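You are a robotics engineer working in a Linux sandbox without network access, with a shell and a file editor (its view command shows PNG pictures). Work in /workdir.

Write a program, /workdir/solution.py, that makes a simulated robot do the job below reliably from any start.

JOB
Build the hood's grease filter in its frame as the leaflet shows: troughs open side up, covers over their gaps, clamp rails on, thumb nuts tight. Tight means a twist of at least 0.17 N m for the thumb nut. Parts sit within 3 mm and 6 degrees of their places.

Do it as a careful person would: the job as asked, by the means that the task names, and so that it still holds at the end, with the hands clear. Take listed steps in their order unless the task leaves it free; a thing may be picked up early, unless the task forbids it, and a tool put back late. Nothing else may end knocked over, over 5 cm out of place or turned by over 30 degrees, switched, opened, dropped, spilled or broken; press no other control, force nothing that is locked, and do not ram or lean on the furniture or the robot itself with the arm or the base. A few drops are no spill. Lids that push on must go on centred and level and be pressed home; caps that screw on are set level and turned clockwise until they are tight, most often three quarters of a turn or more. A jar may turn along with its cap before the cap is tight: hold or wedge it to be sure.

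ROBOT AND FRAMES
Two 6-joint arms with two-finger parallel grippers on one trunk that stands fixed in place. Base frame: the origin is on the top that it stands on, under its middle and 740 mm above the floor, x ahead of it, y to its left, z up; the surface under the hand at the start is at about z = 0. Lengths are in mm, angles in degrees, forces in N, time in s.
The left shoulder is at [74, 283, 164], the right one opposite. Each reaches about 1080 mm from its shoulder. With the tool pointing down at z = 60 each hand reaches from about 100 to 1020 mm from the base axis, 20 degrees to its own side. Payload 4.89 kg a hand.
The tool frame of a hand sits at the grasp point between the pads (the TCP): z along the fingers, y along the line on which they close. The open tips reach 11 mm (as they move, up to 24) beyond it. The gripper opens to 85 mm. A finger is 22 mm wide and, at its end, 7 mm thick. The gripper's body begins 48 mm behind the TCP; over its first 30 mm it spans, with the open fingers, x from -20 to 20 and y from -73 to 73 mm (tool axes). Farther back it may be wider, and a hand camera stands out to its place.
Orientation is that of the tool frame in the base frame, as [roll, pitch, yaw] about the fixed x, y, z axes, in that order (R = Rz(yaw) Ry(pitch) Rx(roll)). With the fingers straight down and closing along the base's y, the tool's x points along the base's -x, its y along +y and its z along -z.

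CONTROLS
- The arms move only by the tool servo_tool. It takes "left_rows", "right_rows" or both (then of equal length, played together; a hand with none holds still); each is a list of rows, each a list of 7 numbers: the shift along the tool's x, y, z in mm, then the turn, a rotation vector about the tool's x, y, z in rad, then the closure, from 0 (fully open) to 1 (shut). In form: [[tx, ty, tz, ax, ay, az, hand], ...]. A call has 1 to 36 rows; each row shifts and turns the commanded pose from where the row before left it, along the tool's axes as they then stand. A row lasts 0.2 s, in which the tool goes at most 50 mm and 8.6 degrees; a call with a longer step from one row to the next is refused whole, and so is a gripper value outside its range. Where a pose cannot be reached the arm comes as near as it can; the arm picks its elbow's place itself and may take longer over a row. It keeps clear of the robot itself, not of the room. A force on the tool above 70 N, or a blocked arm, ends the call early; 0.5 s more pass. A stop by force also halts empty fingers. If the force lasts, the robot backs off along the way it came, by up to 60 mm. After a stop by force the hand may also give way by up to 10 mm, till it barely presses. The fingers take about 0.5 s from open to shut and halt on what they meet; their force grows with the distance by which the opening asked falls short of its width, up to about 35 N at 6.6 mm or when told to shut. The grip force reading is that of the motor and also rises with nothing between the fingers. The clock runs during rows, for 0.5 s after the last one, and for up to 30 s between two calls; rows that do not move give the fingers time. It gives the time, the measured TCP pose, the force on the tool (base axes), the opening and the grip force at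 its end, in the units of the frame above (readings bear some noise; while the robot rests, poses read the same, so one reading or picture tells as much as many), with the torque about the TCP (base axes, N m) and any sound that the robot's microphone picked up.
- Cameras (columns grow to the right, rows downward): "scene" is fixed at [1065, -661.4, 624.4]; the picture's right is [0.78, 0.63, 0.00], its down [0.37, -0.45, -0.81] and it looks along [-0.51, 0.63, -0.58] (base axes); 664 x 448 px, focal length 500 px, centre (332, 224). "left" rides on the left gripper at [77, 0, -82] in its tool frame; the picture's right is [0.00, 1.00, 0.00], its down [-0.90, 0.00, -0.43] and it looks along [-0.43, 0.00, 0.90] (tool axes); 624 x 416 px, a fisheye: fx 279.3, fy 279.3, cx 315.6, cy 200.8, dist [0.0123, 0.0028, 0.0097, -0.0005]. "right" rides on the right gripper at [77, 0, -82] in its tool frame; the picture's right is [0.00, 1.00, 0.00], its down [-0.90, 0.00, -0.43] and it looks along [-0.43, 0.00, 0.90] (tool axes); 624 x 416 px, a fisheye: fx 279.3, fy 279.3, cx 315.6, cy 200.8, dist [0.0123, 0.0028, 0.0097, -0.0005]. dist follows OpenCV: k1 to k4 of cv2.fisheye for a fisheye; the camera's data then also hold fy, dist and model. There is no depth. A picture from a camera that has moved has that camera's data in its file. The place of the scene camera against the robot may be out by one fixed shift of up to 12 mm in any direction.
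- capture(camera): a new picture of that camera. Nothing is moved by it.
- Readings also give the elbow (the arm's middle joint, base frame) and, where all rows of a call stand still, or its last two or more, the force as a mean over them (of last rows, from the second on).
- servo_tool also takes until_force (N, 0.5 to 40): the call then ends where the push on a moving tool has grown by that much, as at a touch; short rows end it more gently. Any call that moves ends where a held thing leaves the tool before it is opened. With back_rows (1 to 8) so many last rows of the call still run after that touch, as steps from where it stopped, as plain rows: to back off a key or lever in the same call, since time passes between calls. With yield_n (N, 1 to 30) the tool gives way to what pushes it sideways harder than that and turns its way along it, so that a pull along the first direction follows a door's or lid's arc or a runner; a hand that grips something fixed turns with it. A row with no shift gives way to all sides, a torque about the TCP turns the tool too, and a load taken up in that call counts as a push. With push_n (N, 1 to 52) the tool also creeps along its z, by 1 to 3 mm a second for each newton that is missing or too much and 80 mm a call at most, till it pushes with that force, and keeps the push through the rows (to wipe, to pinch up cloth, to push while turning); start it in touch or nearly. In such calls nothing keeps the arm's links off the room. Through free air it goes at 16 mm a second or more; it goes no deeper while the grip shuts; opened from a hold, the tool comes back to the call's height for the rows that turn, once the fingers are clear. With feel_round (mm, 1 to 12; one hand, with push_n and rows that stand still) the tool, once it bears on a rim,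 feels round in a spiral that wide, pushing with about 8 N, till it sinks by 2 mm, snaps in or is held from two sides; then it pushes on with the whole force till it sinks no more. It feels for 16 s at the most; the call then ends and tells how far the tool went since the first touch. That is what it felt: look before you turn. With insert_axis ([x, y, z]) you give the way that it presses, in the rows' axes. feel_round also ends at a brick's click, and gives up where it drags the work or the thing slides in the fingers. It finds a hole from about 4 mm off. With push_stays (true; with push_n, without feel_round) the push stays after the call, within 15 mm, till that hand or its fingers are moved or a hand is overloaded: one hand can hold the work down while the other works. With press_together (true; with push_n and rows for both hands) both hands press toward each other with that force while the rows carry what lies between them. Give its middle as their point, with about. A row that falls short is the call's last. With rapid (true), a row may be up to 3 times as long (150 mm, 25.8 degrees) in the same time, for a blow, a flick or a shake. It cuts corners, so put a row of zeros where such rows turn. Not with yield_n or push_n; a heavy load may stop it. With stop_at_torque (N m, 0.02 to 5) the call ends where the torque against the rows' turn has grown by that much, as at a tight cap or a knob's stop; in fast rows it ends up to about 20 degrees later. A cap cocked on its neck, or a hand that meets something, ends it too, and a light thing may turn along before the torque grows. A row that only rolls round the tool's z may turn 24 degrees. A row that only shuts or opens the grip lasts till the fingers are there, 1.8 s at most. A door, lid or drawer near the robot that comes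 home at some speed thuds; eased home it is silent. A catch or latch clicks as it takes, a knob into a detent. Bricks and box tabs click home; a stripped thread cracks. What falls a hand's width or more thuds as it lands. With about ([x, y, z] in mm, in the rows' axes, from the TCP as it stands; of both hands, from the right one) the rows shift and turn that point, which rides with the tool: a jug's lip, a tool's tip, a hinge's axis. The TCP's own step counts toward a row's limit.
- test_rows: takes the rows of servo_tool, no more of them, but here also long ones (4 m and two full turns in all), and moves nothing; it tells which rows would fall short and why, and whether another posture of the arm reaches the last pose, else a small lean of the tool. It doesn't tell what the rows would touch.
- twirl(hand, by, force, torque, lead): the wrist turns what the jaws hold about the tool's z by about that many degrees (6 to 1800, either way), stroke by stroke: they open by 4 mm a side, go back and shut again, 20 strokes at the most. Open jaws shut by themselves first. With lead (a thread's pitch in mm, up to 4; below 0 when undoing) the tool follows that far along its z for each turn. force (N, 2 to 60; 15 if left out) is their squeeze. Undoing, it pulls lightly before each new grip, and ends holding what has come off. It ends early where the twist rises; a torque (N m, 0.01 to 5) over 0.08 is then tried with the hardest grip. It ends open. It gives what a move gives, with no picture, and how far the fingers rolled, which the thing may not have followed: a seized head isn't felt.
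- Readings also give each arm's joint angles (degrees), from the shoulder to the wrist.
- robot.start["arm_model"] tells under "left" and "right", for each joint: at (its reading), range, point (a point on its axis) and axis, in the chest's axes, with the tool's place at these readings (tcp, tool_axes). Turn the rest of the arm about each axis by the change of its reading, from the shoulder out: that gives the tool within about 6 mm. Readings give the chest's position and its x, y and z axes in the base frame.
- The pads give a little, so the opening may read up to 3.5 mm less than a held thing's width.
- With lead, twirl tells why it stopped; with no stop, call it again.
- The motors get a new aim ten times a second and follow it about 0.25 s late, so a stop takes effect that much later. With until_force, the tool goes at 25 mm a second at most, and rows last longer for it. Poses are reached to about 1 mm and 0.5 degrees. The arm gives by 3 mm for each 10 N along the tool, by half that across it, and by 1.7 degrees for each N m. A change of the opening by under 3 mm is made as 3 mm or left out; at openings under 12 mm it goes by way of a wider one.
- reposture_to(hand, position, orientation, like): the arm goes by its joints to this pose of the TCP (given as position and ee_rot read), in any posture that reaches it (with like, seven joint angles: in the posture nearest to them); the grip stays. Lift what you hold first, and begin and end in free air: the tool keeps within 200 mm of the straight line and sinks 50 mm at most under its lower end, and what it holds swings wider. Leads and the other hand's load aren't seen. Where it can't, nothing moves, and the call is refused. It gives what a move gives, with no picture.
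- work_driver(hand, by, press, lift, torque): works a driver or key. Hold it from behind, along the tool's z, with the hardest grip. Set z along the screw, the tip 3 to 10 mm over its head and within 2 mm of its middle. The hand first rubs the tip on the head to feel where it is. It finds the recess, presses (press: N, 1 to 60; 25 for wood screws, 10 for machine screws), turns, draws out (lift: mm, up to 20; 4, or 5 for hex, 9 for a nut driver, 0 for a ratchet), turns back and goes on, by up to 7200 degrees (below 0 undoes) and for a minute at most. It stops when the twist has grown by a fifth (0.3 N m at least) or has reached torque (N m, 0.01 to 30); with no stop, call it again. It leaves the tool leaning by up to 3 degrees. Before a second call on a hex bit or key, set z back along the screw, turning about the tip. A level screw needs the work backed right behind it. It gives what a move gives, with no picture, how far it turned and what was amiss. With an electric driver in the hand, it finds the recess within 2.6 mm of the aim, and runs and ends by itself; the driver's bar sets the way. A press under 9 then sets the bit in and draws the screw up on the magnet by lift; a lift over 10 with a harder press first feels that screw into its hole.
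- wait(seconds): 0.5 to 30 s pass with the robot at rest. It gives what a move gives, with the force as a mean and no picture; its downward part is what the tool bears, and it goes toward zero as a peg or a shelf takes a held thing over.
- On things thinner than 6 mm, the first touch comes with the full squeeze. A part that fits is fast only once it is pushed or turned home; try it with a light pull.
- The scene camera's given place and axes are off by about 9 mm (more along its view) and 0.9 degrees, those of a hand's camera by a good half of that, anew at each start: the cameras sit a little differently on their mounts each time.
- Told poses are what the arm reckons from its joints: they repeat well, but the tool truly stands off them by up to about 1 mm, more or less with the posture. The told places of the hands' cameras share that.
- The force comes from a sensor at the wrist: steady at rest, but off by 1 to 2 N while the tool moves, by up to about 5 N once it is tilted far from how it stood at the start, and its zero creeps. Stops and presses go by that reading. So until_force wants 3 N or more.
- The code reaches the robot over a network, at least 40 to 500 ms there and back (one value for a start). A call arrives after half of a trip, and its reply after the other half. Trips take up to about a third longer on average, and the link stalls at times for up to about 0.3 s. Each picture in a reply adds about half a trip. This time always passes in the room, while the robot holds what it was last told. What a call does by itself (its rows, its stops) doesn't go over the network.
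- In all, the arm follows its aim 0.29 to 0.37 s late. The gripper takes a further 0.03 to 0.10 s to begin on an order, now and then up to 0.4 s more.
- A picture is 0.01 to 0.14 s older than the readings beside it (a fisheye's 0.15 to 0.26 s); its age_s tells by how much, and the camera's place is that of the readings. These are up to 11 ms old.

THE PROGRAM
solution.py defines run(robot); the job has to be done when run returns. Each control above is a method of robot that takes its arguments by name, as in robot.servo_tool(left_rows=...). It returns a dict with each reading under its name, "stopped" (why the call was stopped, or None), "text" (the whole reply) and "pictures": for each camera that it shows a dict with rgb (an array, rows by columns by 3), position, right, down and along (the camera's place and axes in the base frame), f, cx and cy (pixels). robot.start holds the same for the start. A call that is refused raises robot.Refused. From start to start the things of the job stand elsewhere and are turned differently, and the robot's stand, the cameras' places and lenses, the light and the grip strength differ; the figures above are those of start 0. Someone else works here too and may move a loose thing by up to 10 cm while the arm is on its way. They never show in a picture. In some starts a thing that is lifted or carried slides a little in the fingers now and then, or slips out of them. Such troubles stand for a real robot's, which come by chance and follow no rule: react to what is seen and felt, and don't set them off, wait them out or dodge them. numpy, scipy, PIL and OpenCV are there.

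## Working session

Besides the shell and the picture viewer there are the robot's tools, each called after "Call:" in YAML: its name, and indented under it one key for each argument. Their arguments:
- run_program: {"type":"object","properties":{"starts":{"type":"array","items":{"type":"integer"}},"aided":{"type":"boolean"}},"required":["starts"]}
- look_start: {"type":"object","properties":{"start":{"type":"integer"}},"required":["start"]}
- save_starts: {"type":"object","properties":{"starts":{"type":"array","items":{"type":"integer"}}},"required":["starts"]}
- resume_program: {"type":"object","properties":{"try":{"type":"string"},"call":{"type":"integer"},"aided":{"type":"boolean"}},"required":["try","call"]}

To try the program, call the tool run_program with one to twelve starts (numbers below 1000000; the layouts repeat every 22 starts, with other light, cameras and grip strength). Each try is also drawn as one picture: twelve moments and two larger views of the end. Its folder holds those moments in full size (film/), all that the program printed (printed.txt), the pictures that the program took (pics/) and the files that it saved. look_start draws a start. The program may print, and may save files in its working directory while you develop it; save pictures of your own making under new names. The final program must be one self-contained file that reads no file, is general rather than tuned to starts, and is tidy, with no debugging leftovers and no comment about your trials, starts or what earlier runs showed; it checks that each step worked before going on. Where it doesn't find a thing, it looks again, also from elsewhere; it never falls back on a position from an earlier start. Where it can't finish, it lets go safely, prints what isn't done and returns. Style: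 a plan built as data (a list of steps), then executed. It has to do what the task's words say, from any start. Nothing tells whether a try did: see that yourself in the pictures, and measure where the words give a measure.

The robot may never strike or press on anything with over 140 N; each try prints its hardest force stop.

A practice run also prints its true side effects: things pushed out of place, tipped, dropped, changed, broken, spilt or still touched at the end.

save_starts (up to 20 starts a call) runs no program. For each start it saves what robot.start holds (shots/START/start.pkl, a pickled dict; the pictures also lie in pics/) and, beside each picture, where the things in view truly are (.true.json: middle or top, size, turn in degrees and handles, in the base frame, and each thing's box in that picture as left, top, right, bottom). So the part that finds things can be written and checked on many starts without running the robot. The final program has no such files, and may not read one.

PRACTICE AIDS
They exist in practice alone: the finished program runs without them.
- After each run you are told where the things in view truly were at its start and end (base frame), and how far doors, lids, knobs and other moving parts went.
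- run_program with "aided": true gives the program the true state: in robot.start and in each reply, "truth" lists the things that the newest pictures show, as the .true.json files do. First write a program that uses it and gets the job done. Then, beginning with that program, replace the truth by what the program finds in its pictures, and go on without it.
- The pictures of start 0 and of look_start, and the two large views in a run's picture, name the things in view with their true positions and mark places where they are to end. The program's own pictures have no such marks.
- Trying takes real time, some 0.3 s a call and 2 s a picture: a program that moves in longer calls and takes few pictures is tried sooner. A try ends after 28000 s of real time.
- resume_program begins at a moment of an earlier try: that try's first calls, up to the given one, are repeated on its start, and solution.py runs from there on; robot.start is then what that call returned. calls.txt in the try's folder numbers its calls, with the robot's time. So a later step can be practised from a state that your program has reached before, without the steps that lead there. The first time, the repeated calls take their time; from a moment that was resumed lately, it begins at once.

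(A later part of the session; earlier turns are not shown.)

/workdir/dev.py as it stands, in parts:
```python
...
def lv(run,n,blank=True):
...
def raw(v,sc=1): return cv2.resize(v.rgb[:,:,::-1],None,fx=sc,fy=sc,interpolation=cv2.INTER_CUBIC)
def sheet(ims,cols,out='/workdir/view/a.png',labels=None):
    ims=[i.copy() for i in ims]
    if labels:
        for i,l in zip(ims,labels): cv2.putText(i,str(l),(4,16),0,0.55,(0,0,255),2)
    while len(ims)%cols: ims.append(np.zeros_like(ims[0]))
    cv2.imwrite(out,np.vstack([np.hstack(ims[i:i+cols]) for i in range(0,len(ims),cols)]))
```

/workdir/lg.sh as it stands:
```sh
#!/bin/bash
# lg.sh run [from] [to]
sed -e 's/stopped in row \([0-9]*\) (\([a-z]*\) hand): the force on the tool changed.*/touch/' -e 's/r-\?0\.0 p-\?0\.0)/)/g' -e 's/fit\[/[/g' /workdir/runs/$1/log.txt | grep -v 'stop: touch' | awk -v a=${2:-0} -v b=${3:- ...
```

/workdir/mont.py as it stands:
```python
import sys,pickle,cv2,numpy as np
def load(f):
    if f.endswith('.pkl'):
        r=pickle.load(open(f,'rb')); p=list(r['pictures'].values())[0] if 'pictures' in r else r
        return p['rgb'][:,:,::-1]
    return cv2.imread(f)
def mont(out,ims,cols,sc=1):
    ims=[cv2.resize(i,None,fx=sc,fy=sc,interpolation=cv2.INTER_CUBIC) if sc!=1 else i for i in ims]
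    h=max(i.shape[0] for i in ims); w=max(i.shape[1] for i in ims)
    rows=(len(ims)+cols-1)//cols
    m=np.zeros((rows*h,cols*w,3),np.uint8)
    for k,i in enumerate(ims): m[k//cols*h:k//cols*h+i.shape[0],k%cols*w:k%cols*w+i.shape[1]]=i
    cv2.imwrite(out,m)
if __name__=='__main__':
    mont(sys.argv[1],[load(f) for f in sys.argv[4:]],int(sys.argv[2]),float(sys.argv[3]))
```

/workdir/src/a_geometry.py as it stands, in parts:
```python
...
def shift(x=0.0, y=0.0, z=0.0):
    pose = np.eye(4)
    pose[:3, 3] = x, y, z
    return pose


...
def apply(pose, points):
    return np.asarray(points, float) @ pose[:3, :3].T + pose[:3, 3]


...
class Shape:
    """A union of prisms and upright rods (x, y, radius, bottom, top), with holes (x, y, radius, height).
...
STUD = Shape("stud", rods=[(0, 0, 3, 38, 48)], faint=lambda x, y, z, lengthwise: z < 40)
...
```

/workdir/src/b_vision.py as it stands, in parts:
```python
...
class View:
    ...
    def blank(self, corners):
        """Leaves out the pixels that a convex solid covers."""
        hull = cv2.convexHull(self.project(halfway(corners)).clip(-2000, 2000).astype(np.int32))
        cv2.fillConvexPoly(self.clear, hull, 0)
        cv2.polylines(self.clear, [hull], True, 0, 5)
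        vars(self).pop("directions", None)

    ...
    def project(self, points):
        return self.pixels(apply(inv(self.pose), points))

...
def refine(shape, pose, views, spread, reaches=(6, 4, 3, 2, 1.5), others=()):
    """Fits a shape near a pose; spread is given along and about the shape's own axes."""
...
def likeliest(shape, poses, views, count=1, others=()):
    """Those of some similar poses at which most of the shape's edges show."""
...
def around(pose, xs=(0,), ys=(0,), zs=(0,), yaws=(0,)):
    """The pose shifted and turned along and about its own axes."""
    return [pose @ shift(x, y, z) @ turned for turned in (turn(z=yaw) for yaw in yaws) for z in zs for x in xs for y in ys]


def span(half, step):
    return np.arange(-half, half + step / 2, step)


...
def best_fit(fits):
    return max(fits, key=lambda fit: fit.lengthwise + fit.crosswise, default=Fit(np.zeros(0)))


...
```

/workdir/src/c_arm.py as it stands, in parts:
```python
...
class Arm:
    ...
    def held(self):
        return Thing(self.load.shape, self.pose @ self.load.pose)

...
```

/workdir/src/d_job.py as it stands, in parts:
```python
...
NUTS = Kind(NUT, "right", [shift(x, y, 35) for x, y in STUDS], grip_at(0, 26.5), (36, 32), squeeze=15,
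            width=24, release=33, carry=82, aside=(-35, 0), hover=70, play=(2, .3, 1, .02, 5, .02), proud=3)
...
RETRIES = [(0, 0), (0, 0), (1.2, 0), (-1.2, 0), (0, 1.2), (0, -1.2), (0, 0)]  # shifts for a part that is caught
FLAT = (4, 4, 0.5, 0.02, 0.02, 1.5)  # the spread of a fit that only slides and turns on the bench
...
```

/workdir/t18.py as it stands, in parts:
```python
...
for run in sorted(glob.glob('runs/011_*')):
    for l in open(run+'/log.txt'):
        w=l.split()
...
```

```bash
cd /workdir && W=130 ./lg.sh 013_start115 560 930 | grep -v "stroke.*False\| step \| frame \[\| held \| stud \| set [78]" | head -48; echo; W=130 ./lg.sh 013_start131 395 880 | grep -v "stroke.*False\| step \| frame \[\| held \| stud \| scan" | head -60
```

```text
c592 p119 t1050 TROUBLE the thumb nut does not go into its seat
c601 p120 t1070 scan thumb(685.6 -286.3 4.5 y0.0 )1.00 thumb(685.6 -145.3 4.5 y0.0 )1.00 thumb(390.1 -20.8 4.5 y0.0 )0.86
c603 p121 t1074 scan thumb(685.0 -286.9 4.5 y0.0 )1.00 thumb(685.0 -144.4 4.5 y0.0 )1.00
c607 p123 t1080 nut [686.76, -288.52, 8.55] 0.09 [0.69 0.68 0.68] (677.1 -288.9 10.6 y-1.3 r1.3 p86.6)
c609 p124 t1085 TROUBLE the right arm cannot reach [ 706. -290.  115.]
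c611 p125 t1089 scan thumb(684.9 -285.6 4.5 y0.0 )1.00 thumb(684.9 -144.6 4.5 y0.0 )1.00 thumb(390.9 -21.6 4.5 y0.0 )0.86 thumb(42
c613 p126 t1093 scan thumb(685.0 -287.4 4.5 y0.0 )1.00 thumb(685.0 -144.9 4.5 y0.0 )1.00
c617 p128 t1100 nut [687.02, -288.66, 10.14] 0.45 [0.73 0.68 0.70] (677.0 -289.0 10.8 y-0.2 r0.8 p89.6)
c619 p129 t1104 TROUBLE the right arm cannot reach [ 706. -290.  115.]
c621 p130 t1108 scan thumb(685.1 -286.1 4.5 y0.0 )1.00 thumb(685.1 -145.1 4.5 y0.0 )1.00 thumb(389.6 -20.6 4.5 y0.0 )0.87
c623 p131 t1112 scan thumb(685.0 -287.1 4.5 y0.0 )1.00 thumb(685.0 -146.1 4.5 y0.0 )1.00
c625 p132 t1115 scan thumb(685.0 -286.2 4.5 y0.0 )1.00 thumb(685.0 -145.2 4.5 y0.0 )1.00
c627 p133 t1118 scan thumb(685.0 -288.9 4.5 y0.0 )1.00 thumb(685.0 -144.9 4.5 y0.0 )1.00
c629 p134 t1121 scan thumb(392.8 6.9 4.5 y0.0 )1.00 thumb(419.8 -333.6 4.5 y0.0 )1.00 thumb(685.3 -146.1 4.5 y0.0 )1.00 thumb(686.
c633 p136 t1128 nut [394.29, -15.1, 38.43] 1.16 None None
c633 p136 t1128 TROUBLE no thumb nut lies where one was seen
c636 p137 t1134 scan thumb(685.1 -286.0 4.5 y0.0 )1.00 thumb(685.1 -145.0 4.5 y0.0 )1.00 thumb(389.6 -20.5 4.5 y0.0 )0.85
c638 p138 t1138 scan thumb(685.0 -287.3 4.5 y0.0 )1.00 thumb(685.0 -144.8 4.5 y0.0 )1.00
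c640 p139 t1141 scan thumb(685.0 -285.4 4.5 y0.0 )1.00 thumb(685.0 -145.9 4.5 y0.0 )1.00
c642 p140 t1144 scan thumb(685.0 -289.6 4.5 y0.0 )1.00 thumb(685.0 -145.6 4.5 y0.0 )1.00
c644 p141 t1147 scan thumb(392.8 8.0 4.5 y0.0 )1.00 thumb(419.8 -332.5 4.5 y0.0 )1.00 thumb(685.3 -146.5 4.5 y0.0 )1.00 thumb(686.
c648 p143 t1155 nut [394.32, -15.27, 38.51] 1.15 [0.86 0.78 0.80] (393.1 -15.5 36.1 y0.0 r0.7 p1.5)
c655 p143 t1172 stroke 1929.10 True [-0.5, -1.3, -0.6] [0.1, -0.14, -0.21] 24.70
c672 p145 t1196 nut [393.08, -16.94, 47.23] 0.82 [0.51 0.83 0.73] (392.4 -15.7 36.3 y-179.5 r-3.3 p-0.3)
c672 p145 t1196 final nut (-121.2 95.7 36.3 y-91.0 )
c672 p145 t1196 DONE thumb nut 1
c676 p147 t1205 nut [419.65, -331.72, 14.41] 0.69 [0.48 0.84 0.73] (420.4 -333.1 1.4 y90.7 r-5.1 p2.5)
c679 p148 t1211 pre [0.88 0.65 0.72] (-0.3 -0.8 0.0 y0.0 )
c684 p148 t1219 grip 1.24 25.20
c693 p150 t1238 set 4.56 [-0.7, -0.1, -0.6] [0.02, -0.13, 0.02]
c701 p151 t1250 set 3.76 [-0.9, -0.4, -0.7] [0.04, -0.14, 0.02]
c709 p152 t1260 set 5.09 [0.0, 0.0, -1.0] [-0.01, 0.0, 0.02]
c715 p153 t1269 set -1.45 [-0.2, 0.4, 0.9] [-0.08, -0.03, 0.0]
c752 p153 t1360 stroke 2196.10 True [-0.3, 0.0, -0.4] [-0.02, -0.08, -0.03] 24.50
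c762 p154 t1376 TROUBLE no thumb nut lies where one was seen
c765 p155 t1383 scan thumb(685.9 -286.2 4.5 y0.0 )1.00 thumb(685.9 -145.2 4.5 y0.0 )1.00 thumb(595.9 -17.7 4.5 y0.0 )0.97
c767 p156 t1386 scan thumb(593.5 -13.8 4.5 y0.0 )1.00 thumb(685.0 -286.8 4.5 y0.0 )1.00 thumb(685.0 -145.8 4.5 y0.0 )1.00
c771 p158 t1393 nut [584.1, -12.98, 38.53] 0.94 [0.59 0.58 0.59] (582.5 -13.1 36.2 y-89.7 r-2.9 p2.4)
c777 p158 t1411 stroke 1917.64 True [-1.0, -0.3, 0.3] [-0.05, -0.04, 0.15] 23.50
c789 p160 t1430 nut [582.49, -13.08, 47.28] 0.82 [0.46 0.73 0.65] (581.3 -12.6 36.6 y-0.6 r5.2 p2.7)
c789 p160 t1430 final nut (-120.5 -93.8 36.6 y-91.4 r5.2 p2.7)
c789 p160 t1430 DONE thumb nut 2
c792 p161 t1436 scan thumb(685.0 -286.2 4.5 y0.0 )1.00 thumb(686.5 -145.2 4.5 y0.0 )1.00
c794 p162 t1439 scan thumb(685.0 -145.0 4.5 y0.0 )1.00 thumb(686.5 -289.0 4.5 y0.0 )1.00
c796 p163 t1442 scan thumb(685.2 -146.5 4.5 y0.0 )1.00 thumb(686.7 -289.0 4.5 y0.0 )1.00
c798 p164 t1445 scan thumb(684.5 -144.5 4.5 y0.0 )1.00 thumb(677.0 -291.5 4.5 y0.0 )0.90 thumb(452.0 -839.0 4.5 y0.0 )0.51 thumb(3
c800 p165 t1449 scan thumb(684.6 -285.6 4.5 y0.0 )1.00 thumb(686.1 -146.1 4.5 y0.0 )1.00
c803 p166 t1456 scan

c407 p96 t635 nut [366.85, 95.49, 48.51] 0.24 [0.79 0.77 0.78] (367.4 94.7 35.5 y-179.9 r-0.6 p0.2)
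c407 p96 t635 final nut (121.1 94.8 35.5 y-86.1 )
c407 p96 t635 DONE thumb nut 1
c411 p98 t642 nut [634.81, -185.82, 15.98] 0.24 [0.96 0.94 0.94] (633.4 -184.5 0.2 y0.0 r1.0 p0.6)
c413 p99 t646 pre [0.83 0.86 0.85] (-0.2 -0.0 0.0 y0.0 )
c418 p99 t653 grip 0.54 24.00
c428 p101 t664 set -0.67 [1.2, -0.1, -3.0] [-0.05, 0.05, 0.02]
c462 p101 t740 stroke 2174.60 True [0.4, 0.4, -0.4] [0.01, 0.06, -0.05] 24.00
c482 p102 t762 TROUBLE no thumb nut lies where one was seen
c495 p108 t782 nut [541.9, -159.77, 36.23] 0.27 [0.53 0.40 0.44] (541.8 -167.1 38.1 y90.1 r-2.3 p45.5)
c500 p110 t791 pre [0.44 0.59 0.55] (-0.3 0.3 0.0 y0.0 )
c505 p110 t797 grip 0.54 23.50
c507 p110 t801 TROUBLE the thumb nut has left the right hand
c519 p116 t816 nut [515.91, -223.28, 55.91] 5.56 [0.96 0.85 0.88] (516.4 -221.2 44.4 y90.2 r-0.3 p2.3)
c520 p116 t819 TROUBLE the right arm cannot reach [ 516. -221.  115.]
c532 p122 t834 nut [519.03, -224.65, 42.07] 2.50 [0.76 0.87 0.84] (516.3 -221.4 43.9 y0.0 r-2.5 p-0.3)
c533 p122 t836 TROUBLE the right arm cannot reach [ 516. -221.  115.]
c545 p128 t854 nut [668.91, -272.08, 23.5] 0.30 [0.94 0.96 0.95] (668.1 -272.0 8.7 y0.2 r-1.0 p0.3)
c548 p129 t858 pre [0.75 0.81 0.79] (-0.5 -0.2 0.0 y-0.0 )
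c553 p129 t864 grip 0.78 24.50
c561 p131 t878 set 14.45 [0.0, 0.1, 0.3] [-0.01, -0.01, 0.01]
c569 p132 t886 set 14.63 [0.4, 0.2, 0.2] [0.0, 0.06, -0.01]
c577 p133 t894 set 14.64 [0.4, 0.5, 0.7] [-0.03, 0.09, 0.03]
c585 p134 t902 set 14.41 [-0.1, 0.3, 0.9] [-0.05, 0.02, 0.0]
c593 p135 t910 set 15.35 [0.7, 0.1, 0.6] [-0.03, 0.09, 0.01]
c601 p136 t918 set 15.45 [0.7, 0.6, 1.1] [-0.05, 0.1, 0.0]
c609 p137 t927 set 15.52 [0.5, 0.7, 0.3] [-0.03, 0.07, 0.01]
c610 p137 t928 TROUBLE the thumb nut does not go into its seat
c626 p141 t958 nut [523.98, -217.67, 46.17] 0.56 [0.92 0.85 0.87] (523.6 -217.5 43.8 y0.3 r-2.0 p0.2)
c634 p141 t971 stroke 46.60 True [-0.1, -0.3, -0.9] [0.05, 0.1, 0.05] 23.50
c652 p143 t991 nut [522.9, -217.65, 53.96] 1.29 [0.86 0.86 0.86] (523.6 -217.7 44.0 y0.0 r-2.0 p-0.2)
c652 p143 t991 final nut (-121.1 -95.0 44.0 y-79.0 )
c652 p143 t991 TROUBLE the thumb nut is not down on its rail
c665 p149 t1010 nut [668.04, -271.57, 23.47] 0.31 [0.94 0.93 0.93] (667.9 -271.8 8.8 y0.3 r-1.5 p0.1)
c667 p150 t1014 pre [0.71 0.79 0.77] (-0.2 -0.4 0.0 y-0.0 )
c669 p150 t1017 grip 0.61 23.20
c678 p152 t1032 set 13.79 [0.1, 0.3, 1.7] [0.0, 0.06, 0.01]
c686 p153 t1040 set 14.92 [0.3, 0.2, 2.0] [-0.03, 0.09, 0.01]
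c694 p154 t1049 set 15.24 [0.0, 0.0, 1.6] [-0.04, 0.07, 0.01]
c702 p155 t1057 set 14.91 [0.1, 0.1, 1.2] [0.05, 0.05, 0.01]
c709 p156 t1064 TROUBLE the right arm fell short of [ 539. -209.   76.]: None
c730 p162 t1099 nut [538.87, -208.76, 42.51] 0.39 [0.85 0.92 0.90] (538.1 -208.9 43.5 y-0.0 r-2.1 p-0.4)
c738 p162 t1112 stroke 6.00 True [0.7, 0.1, -0.8] [0.02, 0.23, -0.16] 24.80
c755 p164 t1131 nut [537.62, -208.35, 51.71] 0.95 [0.84 0.87 0.86] (537.9 -208.9 43.4 y89.9 r-0.4 p2.1)
c755 p164 t1131 final nut (-121.0 -94.8 43.4 y-81.7 )
c755 p164 t1131 TROUBLE the thumb nut is not down on its rail
c768 p170 t1149 nut [542.23, -213.75, 53.5] 0.15 [0.78 0.90 0.87] (537.5 -208.9 43.7 y-0.0 r-1.6 p0.5)
c775 p170 t1164 stroke 1.10 True [0.8, 0.6, 0.5] [0.03, 0.17, -0.04] 24.50
c793 p172 t1184 nut [536.52, -209.61, 55.71] 1.62 [0.90 0.86 0.87] (537.9 -209.3 43.7 y179.7 r2.1 p0.3)
c793 p172 t1184 final nut (-121.3 -95.4 43.7 y-81.7 )
c793 p172 t1184 TROUBLE the thumb nut is not down on its rail
c806 p178 t1203 nut [628.36, -400.41, 23.05] 0.60 [0.96 0.97 0.97] (628.7 -400.2 9.1 y90.2 r-1.1 p0.0)
c809 p179 t1208 pre [0.75 0.88 0.84] (-0.9 -0.2 0.0 y-0.0 )
c814 p179 t1215 grip 0.35 24.80
c824 p181 t1229 set 14.03 [0.1, 0.3, -1.5] [-0.04, 0.04, 0.01]
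c832 p182 t1237 set 13.74 [0.9, 0.2, 0.2] [-0.01, 0.07, 0.0]
c840 p183 t1245 set 14.72 [0.4, -0.2, 0.9] [0.05, 0.06, 0.03]
c849 p184 t1254 set 15.62 [0.2, -0.4, 1.1] [0.06, 0.04, 0.0]
c857 p185 t1262 set 15.63 [0.0, -0.3, 0.8] [0.06, 0.04, 0.01]
c865 p186 t1270 TROUBLE the right arm fell short of [ 537. -210.   75.]: None
```

```bash
cd /workdir && for s in 122 118 115 121 131 125; do echo "== $s"; W=300 ./lg.sh 013_start$s 0 340 | grep "INJECT\| set \| bar \|TROUBLE\|DONE [tc]\|stop" | sed -e 's/\] (.*) (/] (/' -e 's/ t[0-9]* / /' -e 's/\(set [-0-9.]*\).*/\1/' | awk '$3=="bar"{x=substr($7,2)+0; if (x>135||x<-135||$8>135||$8<-135) next} {print}' | awk '{ if($3=="set"){printf "set %s; ",$4} else if($3=="DONE"){print "DONE",$4,$5,$6} else if($3=="bar"){$1="";$3=""; printf "%s; ",$0} else {$1="";$2=""; printf "%s; ",$0}}' | cut -c1-420; done
```

```text
== 122
set 0.51;  p13  [0.85 0.91 0.86] (-0.0 -90.1 4.6 y-179.9 ); DONE trough 1 
  INJECT 2.60; set 14.04;  p18  [0.88 0.94 0.88] (-5.4 -30.1 15.2 y180.0 r0.6 p-6.3); set 0.09;  p22  [0.78 0.94 0.80] (-0.3 -30.5 4.3 y-179.6 ); DONE trough 2 
  TROUBLE the trough is not where it was; set 0.54;  p31  [0.81 0.79 0.81] (-0.3 29.6 4.2 y-179.7 ); DONE trough 3 
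set 0.04;  p36  [0.83 0.88 0.83] (-0.2 90.5 4.3 y-179.9 ); DONE trough 4 
set -0.22;  p42  [0.94 1.00 0.95] (-1.2 -60.9 16.0 y-179.9 ); DONE cover 1 
  TROUBLE the right arm fell short of [437. 341. 110.]: None; set -0.79;  p49  [0.94 1.00 0.95] (-1.2 -1.0 14.6 y179.9 ); DONE cover 2 
  TROUBLE the right arm fell short of [437. 341. 110.]: None;   TROUBLE no cover lies where one was seen;   TROUBLE the right arm fell short of [437. 341. 110.]: None;   TROUBLE the right arm fell short of [437. 342. 110.]: None;   TROUBLE no cover lies where one was seen;   TROUBLE no cover is to be seen;   TROUBLE no cover is to be seen;   TROUBLE no cover is to be seen;   TROUBLE no cover is to be seen;   TROUBLE 
== 118
set 0.29;  p13  [0.88 0.94 0.89] (-0.2 -90.5 4.1 y179.7 ); DONE trough 1 
  INJECT 2.60; set 12.83;  p18  [0.93 0.77 0.92] (-5.1 -30.2 14.9 y-179.8 r0.5 p-5.6); set -0.48;  p22  [0.92 0.94 0.92] (-0.1 -30.4 4.1 y-179.7 ); DONE trough 2 
set 0.22;  p27  [0.90 0.94 0.90] (-0.1 29.7 4.0 y-179.6 ); DONE trough 3 
set 0.00;  p32  [0.94 1.00 0.94] (0.1 90.0 4.5 y-179.8 ); DONE trough 4 
set -0.91;  p38  [0.86 0.83 0.85] (-1.2 -60.4 17.0 y-180.0 ); DONE cover 1 
set -1.19;  p43  [0.83 1.00 0.88] (-0.0 1.8 15.0 y179.9 ); DONE cover 2 
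set -0.76;  p48  [0.95 1.00 0.97] (-0.3 59.6 13.9 y0.1 ); DONE cover 3 
set -0.06;  p53  [0.66 0.65 0.66] (121.9 0.0 32.3 y90.1 ); DONE clamp rail 1
set -0.82;  p58  [0.70 0.61 0.67] (-120.8 0.7 31.6 y-90.3 ); DONE clamp rail 2
set 4.59; set 5.24; set 5.68; set 5.39; set 5.08; set 4.58; set -0.43; 
== 115
set 0.05;  p13  [0.94 0.88 0.94] (0.4 -90.5 3.8 y-179.6 ); DONE trough 1 
  INJECT -2.60; set 11.25;  p18  [0.94 1.00 0.95] (-3.5 -31.0 15.5 y0.4 r-0.6 p6.4); set 0.33;  p22  [0.96 0.97 0.96] (0.5 -30.1 4.5 y0.1 ); DONE trough 2 
set 0.59;  p27  [0.99 1.00 0.99] (0.2 30.6 4.2 y-0.0 ); DONE trough 3 
set 0.30;  p32  [0.99 0.97 0.99] (0.3 90.0 4.3 y0.1 ); DONE trough 4 
set -1.88;  p38  [0.86 0.97 0.89] (0.4 -61.1 14.7 y-179.8 ); DONE cover 1 
set -1.91;  p43  [0.89 0.94 0.90] (0.2 -0.7 14.9 y-179.8 ); DONE cover 2 
set 9.94; set 0.82;  p50  [0.85 0.97 0.88] (-1.2 61.0 16.2 y-179.7 ); DONE cover 3 
set 0.88;  p55  [0.67 0.55 0.63] (121.3 0.7 32.4 y89.8 ); DONE clamp rail 1
set -0.49;  p60  [0.74 0.53 0.67] (-120.4 -1.2 32.2 y90.0 ); DONE clamp rail 2
set -1.56;   TROUBLE no thumb nut lies where one was seen; 
== 121
set -0.08;  p13  [0.97 1.00 0.97] (0.2 -89.8 4.4 y-179.9 ); DONE trough 1 
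  INJECT -2.60; set 11.32;  p18  [0.95 1.00 0.95] (-6.5 -29.5 13.2 y0.1 r-0.2 p6.3); set -0.73;  p22  [0.99 0.97 0.99] (0.3 -29.7 4.3 y-0.0 ); DONE trough 2 
  stop: stopped in row 7 (right hand): the held thing left the tool; the commanded pose is now the measured one;   TROUBLE the trough has left the right hand;  p27  [0.31 0.95 0.35] (6.2 -24.8 20.5 y1.9 );   TROUBLE no trough lies where one was seen;  p30  [0.59 0.46 0.57] (0.2 -51.5 28.8 y0.0 r-12.9 p0.4);   TROUBLE the trough is not well in the fingers;  p34  [0.45 0.64 0.45] (1.9 -114.6 11.6 y0.1 r-11.7 p-0.2);   
== 131
  TROUBLE the views of the frame do not agree; set 0.73;  p16  [0.88 0.94 0.89] (-0.0 -90.7 4.2 y0.1 ); DONE trough 1 
  INJECT -2.60; set 12.21;  p21  [0.93 0.58 0.90] (-4.1 -30.6 13.9 y-0.1 r-0.7 p6.2); set 0.43;  p25  [0.92 1.00 0.93] (0.0 -30.4 4.4 y-0.1 ); DONE trough 2 
set 0.58;  p30  [0.95 1.00 0.95] (0.2 30.4 4.2 y-0.1 ); DONE trough 3 
  TROUBLE the trough is not where it was; set 0.16;  p39  [0.91 1.00 0.91] (-0.0 89.9 4.5 y-0.2 ); DONE trough 4 
set -1.70;  p45  [0.93 1.00 0.94] (1.2 -58.6 16.4 y-0.1 ); DONE cover 1 
set -0.72;  p50  [0.91 0.78 0.88] (1.1 -0.8 14.9 y-0.2 ); DONE cover 2 
set -0.78;  p55  [0.91 1.00 0.93] (1.1 60.5 16.1 y-0.0 ); DONE cover 3 
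  TROUBLE no clamp rail lies where one was seen; set -0.21;  p66  [0.69 0.69 0.69] (120.7 -0.6 31.4 y90.3 ); set -0.07;  p70  [0.66 0.74 0.69] (-120.7 -1.4 31.4 y90.0 ); DONE clamp rail 1
set -0.45;  p80  [0.65 0.49 0.59] (120.3 -0.4 31.2 y89.9 ); DONE clamp rail 2
set -0.90; 
== 125
set 0.74;  p13  [0.80 0.94 0.81] (-0.1 -90.2 4.8 y-179.7 ); DONE trough 1 
  INJECT -2.60; set 26.03;  p18  [0.76 0.50 0.74] (0.2 -30.6 13.7 y179.4 r1.3 p4.9); set 19.64; set -1.18;  p24  [0.80 0.91 0.81] (-0.0 -30.4 4.9 y179.6 ); DONE trough 2 
set -0.05;  p29  [0.78 0.88 0.79] (-0.2 29.5 4.0 y-179.8 ); DONE trough 3 
set -0.05;  p34  [0.78 0.53 0.77] (-2.9 89.9 3.1 y-179.8 ); DONE trough 4 
set -0.82;  p40  [0.84 1.00 0.88] (-1.2 -60.4 16.1 y179.9 ); DONE cover 1 
set 2.87; set 3.03; set 3.48; set 3.28; set 3.31; set 3.79; set 3.68;   TROUBLE the cover does not go into its seat; set -1.52;  p63  [0.96 1.00 0.97] (-0.3 1.0 15.2 y-0.4 ); DONE cover 2 
set -0.52;  p68  [0.95 0.78 0.91] (-0.2 59.9 14.7 y-0.3 ); DONE cover 3 
set 0.43;  p73  [0.66 0.47 0.59] (122.0 -0.5 33.1 y89.8 ); DONE clamp rail 1
set -0.36;  p79  [0.71 0.63 0.68] (-120.7 -0.3 31.8 y-90.1 ); DONE clamp rail 2
```

```bash
cd /workdir && W=130 ./lg.sh 013_start118 246 312 | grep -v "stroke.*False\| step " | head -42; W=130 ./lg.sh 013_start115 684 716
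```

```text
c246 p59 t396 leaflet (308.0 106.5 0.0 y80.4 )
c246 p59 t396 DONE second look at the leaflet
c248 p60 t403 scan thumb(470.5 -327.2 4.5 y0.0 )1.00 thumb(682.0 184.3 4.5 y0.0 )1.00 thumb(689.5 -249.2 4.5 y0.0 )1.00 thumb(646.
c252 p62 t409 nut [681.76, 182.78, 15.62] 0.11 [0.75 0.83 0.81] (682.2 183.7 1.6 y-0.0 r-0.1 p-0.4)
c254 p63 t412 pre [0.92 0.82 0.85] (-1.1 -0.2 0.0 y0.0 )
c258 p63 t418 grip 0.41 23.10
c261 p64 t424 held [1.00 0.98 0.98] (0.3 0.1 0.2 y-0.0 r-0.0 p0.2)
c261 p64 t424 frame [0.86 0.80 0.82] (2.4 -0.8 -0.1 y-0.1 )
c263 p65 t425 held [1.00 0.88 0.89] (0.1 0.1 0.3 y-0.0 )
c263 p65 t425 frame [0.72 0.79 0.77] (0.0 -0.2 0.1 y-0.1 )
c263 p65 t425 stud [0.50 0.68 0.66] (-0.4 -0.8 -0.0 y-0.0 )
c266 p65 t430 set 4.59 [-1.4, 0.1, 0.7] [-0.1, -0.02, 0.0]
c269 p66 t432 held [1.00 0.93 0.94] (-0.2 -0.1 0.3 y0.0 r0.0 p0.7)
c269 p66 t432 frame [0.76 0.79 0.78] (0.4 0.8 -0.0 y-0.0 )
c269 p66 t432 stud [0.25 0.68 0.65] (-0.5 -0.6 -0.0 y-0.0 )
c274 p66 t439 set 5.24 [-1.1, 0.5, 0.1] [-0.07, -0.18, 0.01]
c277 p67 t441 held [1.00 0.90 0.91] (0.2 -0.1 -0.0 y-0.0 r0.0 p0.3)
c277 p67 t441 frame [0.72 0.80 0.77] (0.5 0.5 -0.1 y0.0 )
c277 p67 t441 stud [0.25 0.62 0.60] (-0.4 -0.6 -0.0 y0.0 )
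c281 p67 t447 set 5.68 [-1.2, 0.5, 1.2] [-0.09, 0.0, 0.01]
c284 p68 t449 held [1.00 0.90 0.91] (-0.2 -0.1 0.1 y-0.0 r0.0 p0.1)
c284 p68 t449 frame [0.74 0.81 0.79] (0.4 0.7 0.1 y0.0 )
c284 p68 t449 stud [0.50 0.62 0.62] (-0.2 0.7 0.0 y0.0 )
c287 p68 t454 set 5.39 [-1.0, 0.0, 0.5] [-0.07, -0.17, 0.01]
c290 p69 t456 held [1.00 0.93 0.94] (0.3 0.1 0.1 y0.0 r-0.0 p-0.7)
c290 p69 t456 frame [0.78 0.81 0.80] (0.2 -0.7 0.1 y-0.0 )
c290 p69 t456 stud [0.50 0.72 0.70] (-0.5 -0.8 -0.0 y-0.0 )
c295 p69 t463 set 5.08 [-1.8, -0.1, 1.0] [-0.04, -0.11, 0.0]
c298 p70 t466 held [1.00 0.95 0.96] (0.1 0.1 -0.1 y-0.0 r-0.0 p0.1)
c298 p70 t466 frame [0.70 0.79 0.75] (0.5 0.7 -0.1 y-0.0 )
c298 p70 t466 stud [0.50 0.65 0.65] (-0.1 0.4 0.0 y0.0 )
c303 p70 t472 set 4.58 [0.1, 1.2, -0.4] [-0.03, -0.16, -0.01]
c306 p71 t475 held [1.00 0.90 0.91] (-0.0 0.1 0.1 y-0.0 r0.0 p0.2)
c306 p71 t475 frame [0.76 0.80 0.78] (0.2 -0.3 0.0 y0.0 )
c306 p71 t475 stud [0.50 0.65 0.65] (0.0 0.7 0.0 y0.0 )
c311 p71 t482 set -0.43 [-0.3, 0.6, 1.1] [-0.09, -0.05, 0.01]
c684 p148 t1219 grip 1.24 25.20
c687 p149 t1229 held [0.57 0.84 0.80] (-0.7 -0.6 -0.1 y-0.0 r0.0 p-2.6)
c687 p149 t1229 frame [0.69 0.68 0.68] (-1.8 0.5 0.5 y-0.1 )
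c689 p150 t1232 held [1.00 0.89 0.90] (-0.3 -0.4 -0.2 y-0.0 r0.0 p0.1)
c689 p150 t1232 frame [0.67 0.70 0.69] (0.1 -0.3 0.4 y-0.1 )
c689 p150 t1232 stud [0.50 0.70 0.68] (-0.3 -1.0 -0.0 y0.0 )
c693 p150 t1238 set 4.56 [-0.7, -0.1, -0.6] [0.02, -0.13, 0.02]
c696 p151 t1241 held [1.00 0.91 0.92] (-0.6 0.3 0.2 y0.0 r-0.0 p3.4)
c696 p151 t1241 frame [0.66 0.70 0.69] (0.4 0.9 0.2 y0.0 )
c696 p151 t1241 stud [0.50 0.72 0.70] (-0.2 -0.9 -0.0 y-0.0 )
c701 p151 t1250 set 3.76 [-0.9, -0.4, -0.7] [0.04, -0.14, 0.02]
c704 p152 t1253 held [1.00 0.91 0.92] (-0.6 -0.2 0.3 y-0.0 r0.0 p1.9)
c704 p152 t1253 frame [0.66 0.73 0.70] (0.0 1.0 -0.0 y-0.0 )
c704 p152 t1253 stud [0.50 0.70 0.68] (-0.2 -0.9 -0.0 y0.0 )
c709 p152 t1260 set 5.09 [0.0, 0.0, -1.0] [-0.01, 0.0, 0.02]
c712 p153 t1264 held [1.00 0.95 0.96] (-0.5 0.2 0.6 y0.0 r-0.0 p4.2)
c712 p153 t1264 frame [0.65 0.72 0.69] (0.2 0.9 0.0 y0.0 )
c712 p153 t1264 stud [0.25 0.72 0.68] (-0.2 -0.8 -0.0 y0.0 )
c715 p153 t1269 set -1.45 [-0.2, 0.4, 0.9] [-0.08, -0.03, 0.0]
```

```bash
cd /workdir && cat > t19.py <<'EOF'
from dev import *
ims=[];lab=[]
for run,n in (('013_start118',64),('013_start118',65),('013_start118',71),('013_start115',149),('013_start115',150),('013_start115',67)):
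    v=lv(run,n); F=v.frame.pose
    seat=min(NUTS.seats,key=lambda s:norm((F@s-v.held.pose)[:2,3])); st=F@shift(*seat[:2,3])
    u=v.project(apply(st,[0,0,44])).astype(int)
    c=(u[0]-24,u[1]-26,u[0]+24,u[1]+22)
    ims.append(raw(v,8)[c[1]*8:c[3]*8,c[0]*8:c[2]*8]); lab.append(f'{run[-3:]} {n}')
sheet(ims,3,labels=lab)
v=lv('013_start118',65); cv2.imwrite('view/b.png',raw(v,1))
EOF
python3 t19.py
```

```text
(no output)
```

View /workdir/view/a.png

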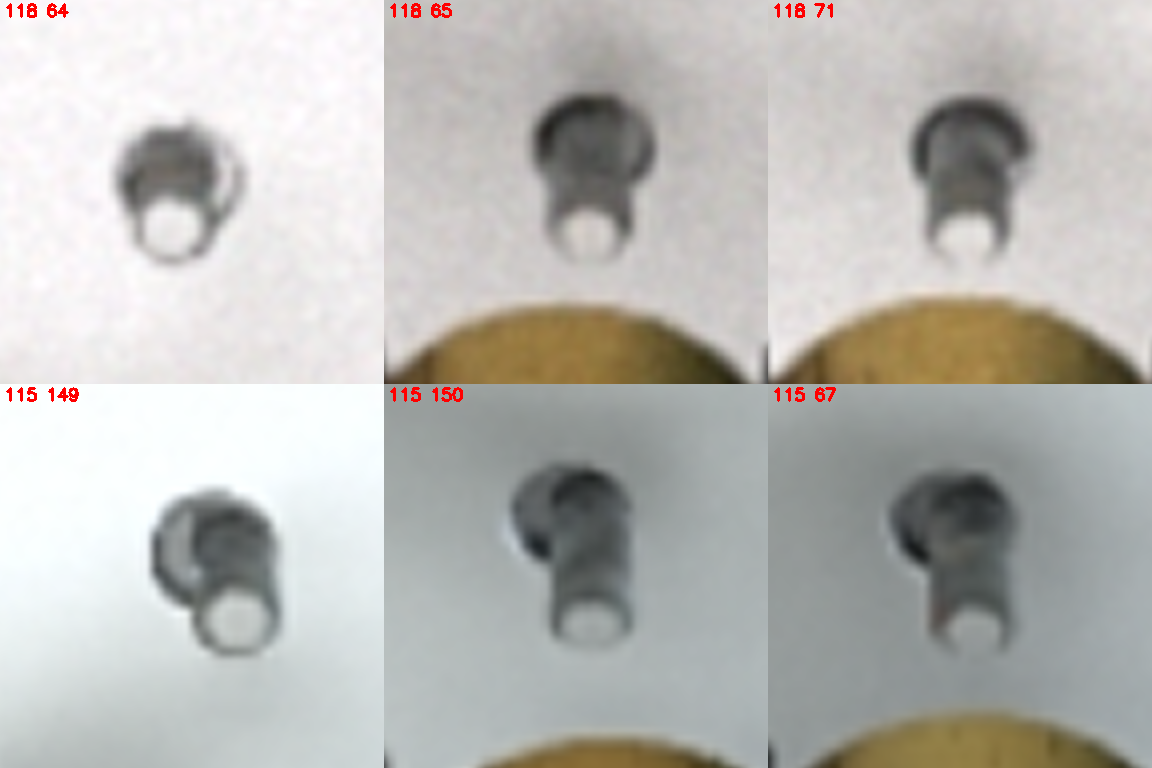

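View /workdir/view/b.png

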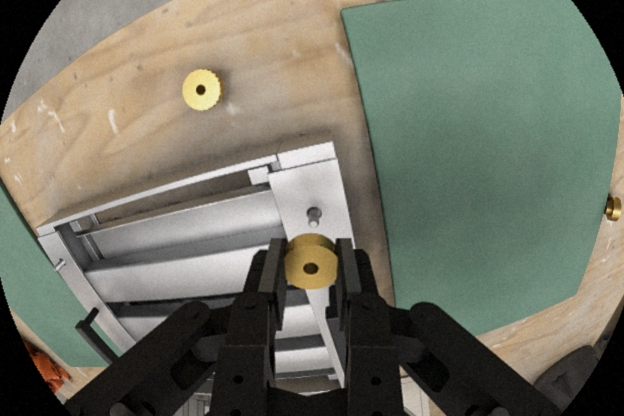

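```bash
cd /workdir && cat > t20.py <<'EOF'
from dev import *
import re
S=Shape("stud", rods=[(0, 0, 3, 39, 47)], holes=[(0,0,2.1,48)], faint=lambda x, y, z, lengthwise: z < 47.5)
RET=RETRIES
for run in sorted(glob.glob('runs/01[13]_*')):
    name=os.path.basename(run); L=[l.split() for l in open(run+'/log.txt')]
    site=None;k=0
    for i,w in enumerate(L):
        if len(w)<4: continue
        if w[3]=='grip': site=int(w[1][1:])+1;k=0
        if w[3]=='stud':
            nxt=L[i+1]
            if nxt[3]=='stop:': nxt=L[i+2]
            if nxt[3]!='set': continue
            above=float(nxt[4]); n=int(w[1][1:])
            if above>7: continue
            vs=[lv(name,site),lv(name,n)]
            for v in vs: v.blank(v.held.corners)
            v=vs[1]; F=v.frame.pose; sh=v.frame.shape
            F=best_fit(refine(sh,p,vs,FLAT,(4,3,2,1.5)) for p in likeliest(sh,around(F,span(8,2),span(8,2),yaws=span(2,1)),vs,2)).pose
            seat=min(NUTS.seats,key=lambda s:norm((F@s-v.held.pose)[:2,3])); st=F@shift(*seat[:2,3])
            old=refine(STUD,st,vs,(1.5,1.5,.05,.02,.02,.02),(4,3,2,1.5)); new=refine(S,st,vs,(1.5,1.5,.05,.02,.02,.02),(4,3,2,1.5))
            one=[refine(S,st,[x],(1.5,1.5,.05,.02,.02,.02),(4,3,2,1.5)) for x in vs]
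            R=v.d['tool'][:2,:2].T  # base -> tool
            T=lambda a:np.round(R@(a-st)[:2,3],1)
            aim=T(old.pose)+np.array(RET[k])*[1,-1]
            print(name[-3:],n,'above %.1f'%above,'old',T(old.pose),'new',T(new.pose),'%.2f'%new.share,T(one[0].pose),T(one[1].pose),'| aim-new',np.round(aim-T(new.pose),1),'aim-frame',np.round(aim,1)); k+=1
EOF
python3 t20.py
```

```text
t88 79 above -2.3 old [-1.1  0. ] new [-0.4 -0. ] 0.62 [-0.  -0.4] [-0.7  0. ] | aim-new [-0.7  0. ] aim-frame [-1.1  0. ]
t88 85 above 4.6 old [-0.1  0.5] new [0.1 0.4] 0.73 [0.5 0.3] [-0.   0.5] | aim-new [-0.2  0.1] aim-frame [-0.1  0.5]
t88 86 above -0.6 old [0.  0.4] new [0.2 0.4] 0.76 [0.4 0.3] [0.1 0.4] | aim-new [-0.2  0. ] aim-frame [0.  0.4]
115 67 above -1.6 old [0.5 0.1] new [-0.3 -0. ] 0.77 [-0.3  0. ] [-0.3 -0. ] | aim-new [0.8 0.1] aim-frame [0.5 0.1]
115 150 above 4.6 old [1. 0.] new [-0.1  0.1] 0.77 [-0.2 -0. ] [ 0.2 -0. ] | aim-new [ 1.1 -0.1] aim-frame [1. 0.]
115 151 above 3.8 old [ 1.  -0.1] new [-0.1 -0. ] 0.75 [-0.2  0.1] [-0.  -0.2] | aim-new [ 1.1 -0.1] aim-frame [ 1.  -0.1]
115 152 above 5.1 old [ 0.9 -0.1] new [-0.  -0.1] 0.75 [-0.2 -0. ] [ 0.2 -0.3] | aim-new [2.1 0. ] aim-frame [ 2.1 -0.1]
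115 153 above -1.4 old [ 0.8 -0. ] new [-0.2 -0. ] 0.75 [-0.2  0. ] [-0.1 -0.1] | aim-new [-0.2  0. ] aim-frame [-0.4 -0. ]
115 172 above 5.1 old [ 0.4 -0.9] new [-0.6 -0.5] 0.65 [0.  0.1] [-0.9 -0.7] | aim-new [ 1.  -0.4] aim-frame [ 0.4 -0.9]
115 173 above -0.2 old [ 0.4 -0.8] new [-0.7 -0.7] 0.67 [-0.   0.1] [-0.8 -0.7] | aim-new [ 1.1 -0.1] aim-frame [ 0.4 -0.8]
118 65 above 4.6 old [0.9 0.3] new [-0.   0.2] 0.75 [ 0.1 -0.1] [-0.1  0.3] | aim-new [0.9 0.1] aim-frame [0.9 0.3]
118 66 above 5.2 old [0.8 0.3] new [-0.1  0.2] 0.74 [ 0.1 -0.2] [-0.1  0.4] | aim-new [0.9 0.1] aim-frame [0.8 0.3]
118 67 above 5.7 old [0.7 0.3] new [0.  0.3] 0.80 [-0.1 -0. ] [0.1 0.3] | aim-new [1.9 0. ] aim-frame [1.9 0.3]
118 68 above 5.4 old [-0.6  0.3] new [-0.   0.3] 0.77 [-0. -0.] [0.  0.3] | aim-new [-1.8  0. ] aim-frame [-1.8  0.3]
118 69 above 5.1 old [0.9 0.3] new [-0.1  0.2] 0.77 [ 0.1 -0.1] [-0.1  0.2] | aim-new [ 1.  -1.1] aim-frame [ 0.9 -0.9]
118 70 above 4.6 old [0.7 0.2] new [-0.   0.1] 0.76 [-0.  -0.1] [0.2 0.3] | aim-new [0.7 1.3] aim-frame [0.7 1.4]
118 71 above -0.4 old [-0.7  0.2] new [0.  0.1] 0.77 [-0.  0.] [-0.   0.2] | aim-new [-0.7  0.1] aim-frame [-0.7  0.2]
118 83 above -1.3 old [0.  0.1] new [-0.8  0.3] 0.77 [0.1 0.3] [-0.9  0.1] | aim-new [ 0.8 -0.2] aim-frame [0.  0.1]
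118 95 above -1.6 old [-0.2 -0.2] new [ 0.1 -0.2] 0.77 [ 0.4 -0.2] [-0.1 -0.2] | aim-new [-0.3  0. ] aim-frame [-0.2 -0.2]
118 117 above -0.8 old [-0.6 -0.3] new [-0.2 -0.1] 0.72 [-0.2  0.3] [-0.4 -0.4] | aim-new [-0.4 -0.2] aim-frame [-0.6 -0.3]
125 86 above -2.2 old [0.1 0.2] new [-0.2  0.2] 0.63 [ 0.3 -0.7] [-0.2  0.2] | aim-new [0.3 0. ] aim-frame [0.1 0.2]
125 119 above 1.5 old [0.7 0.2] new [-0.3  0.2] 0.62 [ 0.  -0.1] [-0.8  0.2] | aim-new [1. 0.] aim-frame [0.7 0.2]
131 87 above -0.9 old [-0.  -0.1] new [ 0.1 -0.1] 0.83 [ 0.  -0.2] [ 0.1 -0.1] | aim-new [-0.1  0. ] aim-frame [ 0.  -0.1]
131 101 above -0.7 old [ 0.4 -0.4] new [-0.2 -0.4] 0.65 [ 0.4 -0.4] [-0.5 -0.4] | aim-new [0.6 0. ] aim-frame [ 0.4 -0.4]
```

```bash
cd /workdir && W=260 ./lg.sh 013_start121 80 200 | grep -v " frame \[" | sed -e 's/troug(/(/g' | head -44; python3 - <<'EOF'
from dev import *
ims=[raw(lv('013_start121',n)) for n in (23,24,25,26,27,30)]
sheet(ims,2,labels=[23,24,25,26,27,30])
for n in (25,):
    for t in lv('013_start121',n).truth:
        if 'trough' in t['name'] or 'nut' in t['name']: print(t['name'],t['centre'],t.get('yaw'),t.get('tilt'))
EOF
```

```text
c82 p21 t149 set -0.73 [0.3, 0.5, 0.0] [-0.11, -0.01, 0.05]
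c87 p22 t155 bar [0.99 0.97 0.99] (525.0 109.1 4.7 y89.9 ) (0.3 -29.7 4.3 y-0.0 )
c87 p22 t155 DONE trough 2
c90 p23 t161 bar [0.97 1.00 0.97] (373.3 -195.9 9.5 y89.9 ) (-304.8 121.9 9.0 y-0.0 )
c92 p24 t164 pre [0.82 0.50 0.79] (0.2 -0.0 0.0 y-0.0 )
c96 p24 t170 grip 1.23 40.00
c98 p24 t174   stop: stopped in row 7 (right hand): the held thing left the tool; the commanded pose is now the measured one
c98 p24 t174 TROUBLE the trough has left the right hand
c101 p25 t179 scan (571.5 -196.2 9.2 y90.1 r-0.8 p-0.1)0.83 (399.2 -68.5 31.3 y92.9 r0.1 p0.1)0.81
c103 p26 t183 scan (511.3 110.9 28.2 y90.0 r0.0 p0.3)0.85 (538.3 108.1 31.9 y89.8 r-1.8 p0.3)0.82 (400.4 -67.7 30.5 y88.1 r-0.4 p-0.3)0.69
c105 p27 t188 bar [0.31 0.95 0.35] (519.5 115.8 20.7 y91.9 ) (6.2 -24.8 20.5 y1.9 )
c105 p27 t188 TROUBLE no trough lies where one was seen
c107 p28 t193 scan (571.4 -196.4 9.3 y90.2 r-1.0 p-0.1)0.84 (399.5 -68.5 31.8 y92.6 r0.2 p0.0)0.75
c109 p29 t197 scan (510.8 97.0 29.1 y90.3 r0.1 p-0.2)0.83 (538.5 108.0 31.7 y89.8 r-1.7 p0.2)0.76 (400.6 -68.3 30.3 y87.9 r-0.5 p-0.3)0.71
c111 p30 t202 bar [0.59 0.46 0.57] (546.2 109.9 29.0 y90.0 r-12.9 p0.4) (0.2 -51.5 28.8 y0.0 r-12.9 p0.4)
c113 p31 t206 pre [0.33 0.64 0.36] (1.6 -1.4 0.0 y-0.2 )
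c118 p31 t214 grip 0.96 31.30
c119 p31 t215 TROUBLE the trough is not well in the fingers
c123 p32 t222 scan (463.2 191.5 28.9 y-0.1 r-0.0 p0.1)0.85 (571.3 -196.1 9.3 y90.0 r-1.0 p-0.1)0.83 (399.2 -68.2 31.9 y92.7 r0.1 p0.1)0.79 (510.2 108.5 31.4 y90.2 r0.1 p-0.3)0.67 (554.1 107.5 32.2 y89.5 r6.2 p-0.6)0.67
c125 p33 t226 scan (604.4 109.2 11.0 y90.1 r14.5 p-0.1)0.69 (544.6 109.1 32.2 y90.1 r13.0 p-0.1)0.69 (397.7 -62.7 31.0 y94.8 r0.4 p-0.0)0.63 (469.7 201.3 25.5 y-0.2 r17.1 p0.4)0.59 (467.5 24.5 26.0 y0.1 r12.3 p0.1)0.40
c127 p34 t231 bar [0.45 0.64 0.45] (609.6 110.6 11.8 y90.0 r-11.7 p-0.2) (1.9 -114.6 11.6 y0.1 r-11.7 p-0.2)
c127 p34 t231 TROUBLE no trough lies where one was seen
c129 p35 t236 scan (463.3 191.9 28.4 y-0.1 r-0.1 p0.1)0.89 (571.7 -196.4 8.4 y90.0 r-0.9 p-0.0)0.83 (399.1 -69.0 30.8 y92.9 r0.1 p-0.0)0.77 (546.7 107.8 31.0 y94.5 r12.4 p-0.5)0.58
c131 p36 t240 scan (544.7 109.4 32.8 y90.2 r13.1 p0.4)0.74 (397.6 -62.7 31.2 y94.7 r0.4 p-0.0)0.72 (465.2 199.1 8.1 y179.9 r11.5 p0.0)0.67 (463.1 25.6 29.6 y0.0 r12.2 p0.2)0.64
c133 p37 t243 bar [0.28 0.62 0.29] (465.1 25.5 26.1 y0.5 r16.1 p0.1) (-84.2 30.3 25.9 y-89.5 r16.1 p0.1)
c133 p37 t243 TROUBLE no trough lies where one was seen
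c135 p38 t246 scan (462.9 192.1 28.6 y-0.1 r-0.1 p0.2)0.90 (571.1 -196.0 8.8 y89.9 r-0.9 p0.0)0.83 (402.5 -68.4 30.7 y90.5 r-8.0 p0.3)0.76
c137 p39 t250 scan (551.7 89.7 9.4 y90.0 r10.6 p-0.0)0.74 (397.8 -62.6 31.0 y94.8 r0.3 p0.0)0.66 (463.3 23.8 29.1 y0.3 r0.2 p0.0)0.65 (469.6 201.4 25.3 y-0.3 r17.2 p0.3)0.57
c139 p40 t253 bar [0.47 0.80 0.48] (468.2 206.0 16.3 y0.2 r20.6 p-0.8) (96.8 27.3 15.9 y-89.8 r20.6 p-0.8)
c139 p40 t253 TROUBLE no trough lies where one was seen
c141 p41 t257 scan (463.0 192.0 28.6 y-0.1 r-0.1 p0.2)0.88 (571.2 -196.0 9.0 y90.0 r-0.9 p-0.0)0.83 (398.8 -68.6 31.0 y92.8 r0.1 p-0.0)0.75
c143 p42 t260 scan (551.7 89.6 9.6 y90.2 r10.8 p0.0)0.72 (397.8 -63.0 31.1 y94.9 r0.4 p0.0)0.66 (465.1 199.0 7.9 y180.0 r11.5 p-0.0)0.65
c145 p43 t266 bar [0.48 0.89 0.49] (557.8 104.6 11.0 y89.9 r14.7 p-1.5) (-4.3 -62.7 10.8 y-0.1 r14.7 p-1.5)
c145 p43 t266 TROUBLE no trough lies where one was seen
c147 p44 t271 scan (463.3 191.9 28.5 y-0.1 r-0.1 p0.2)0.88 (545.0 108.2 31.7 y89.6 r9.7 p-0.2)0.74 (399.1 -68.9 31.0 y92.7 r0.2 p-0.1)0.74
c149 p45 t274 scan (551.8 89.7 9.1 y90.1 r10.6 p0.0)0.73 (463.9 25.8 29.7 y-0.1 r12.6 p0.2)0.69 (397.8 -62.5 31.0 y94.8 r0.3 p0.0)0.69 (470.2 201.1 26.4 y-0.3 r16.9 p0.4)0.52
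c151 p46 t279 scan (570.6 -195.4 8.3 y90.1 r-0.9 p0.2)0.89
c153 p47 t284 bar [1.00 1.00 1.00] (570.6 -195.3 8.9 y89.9 ) (-304.5 -75.6 8.9 y-0.1 )
c155 p48 t287 pre [0.97 0.56 0.94] (-0.2 -0.1 0.0 y-0.0 )
c157 p48 t290 grip 0.38 40.00
c160 p49 t295 held [0.85 0.94 0.86] (0.2 0.2 0.6 y-0.1 r0.6 p0.7)
c166 p50 t305 set 0.15 [-0.7, 0.1, -0.3] [0.19, -0.13, 0.03]
c171 p51 t312 bar [0.84 0.00 0.84] (465.5 97.4 2.3 y-90.0 ) (-12.4 29.3 1.8 y180.0 )
c171 p51 t312 TROUBLE no trough lies where one was seen
baffle trough [571.0, -195.0, 17.0] 90.0 0
baffle trough [524.0, 111.0, 12.0] 90.0 0
baffle trough [585.0, 110.0, 12.0] 90.0 0
baffle trough [400.0, -86.0, 40.0] 91.0 14
thumb nut [468.0, -388.0, 8.0] -62.0 0
thumb nut [663.0, 26.0, 8.0] -87.0 0
thumb nut [394.0, -62.0, 11.0] -135.0 56
thumb nut [674.0, 158.0, 8.0] 83.0 0
trough board [505.0, -195.0, 4.0] 90.0 0
```

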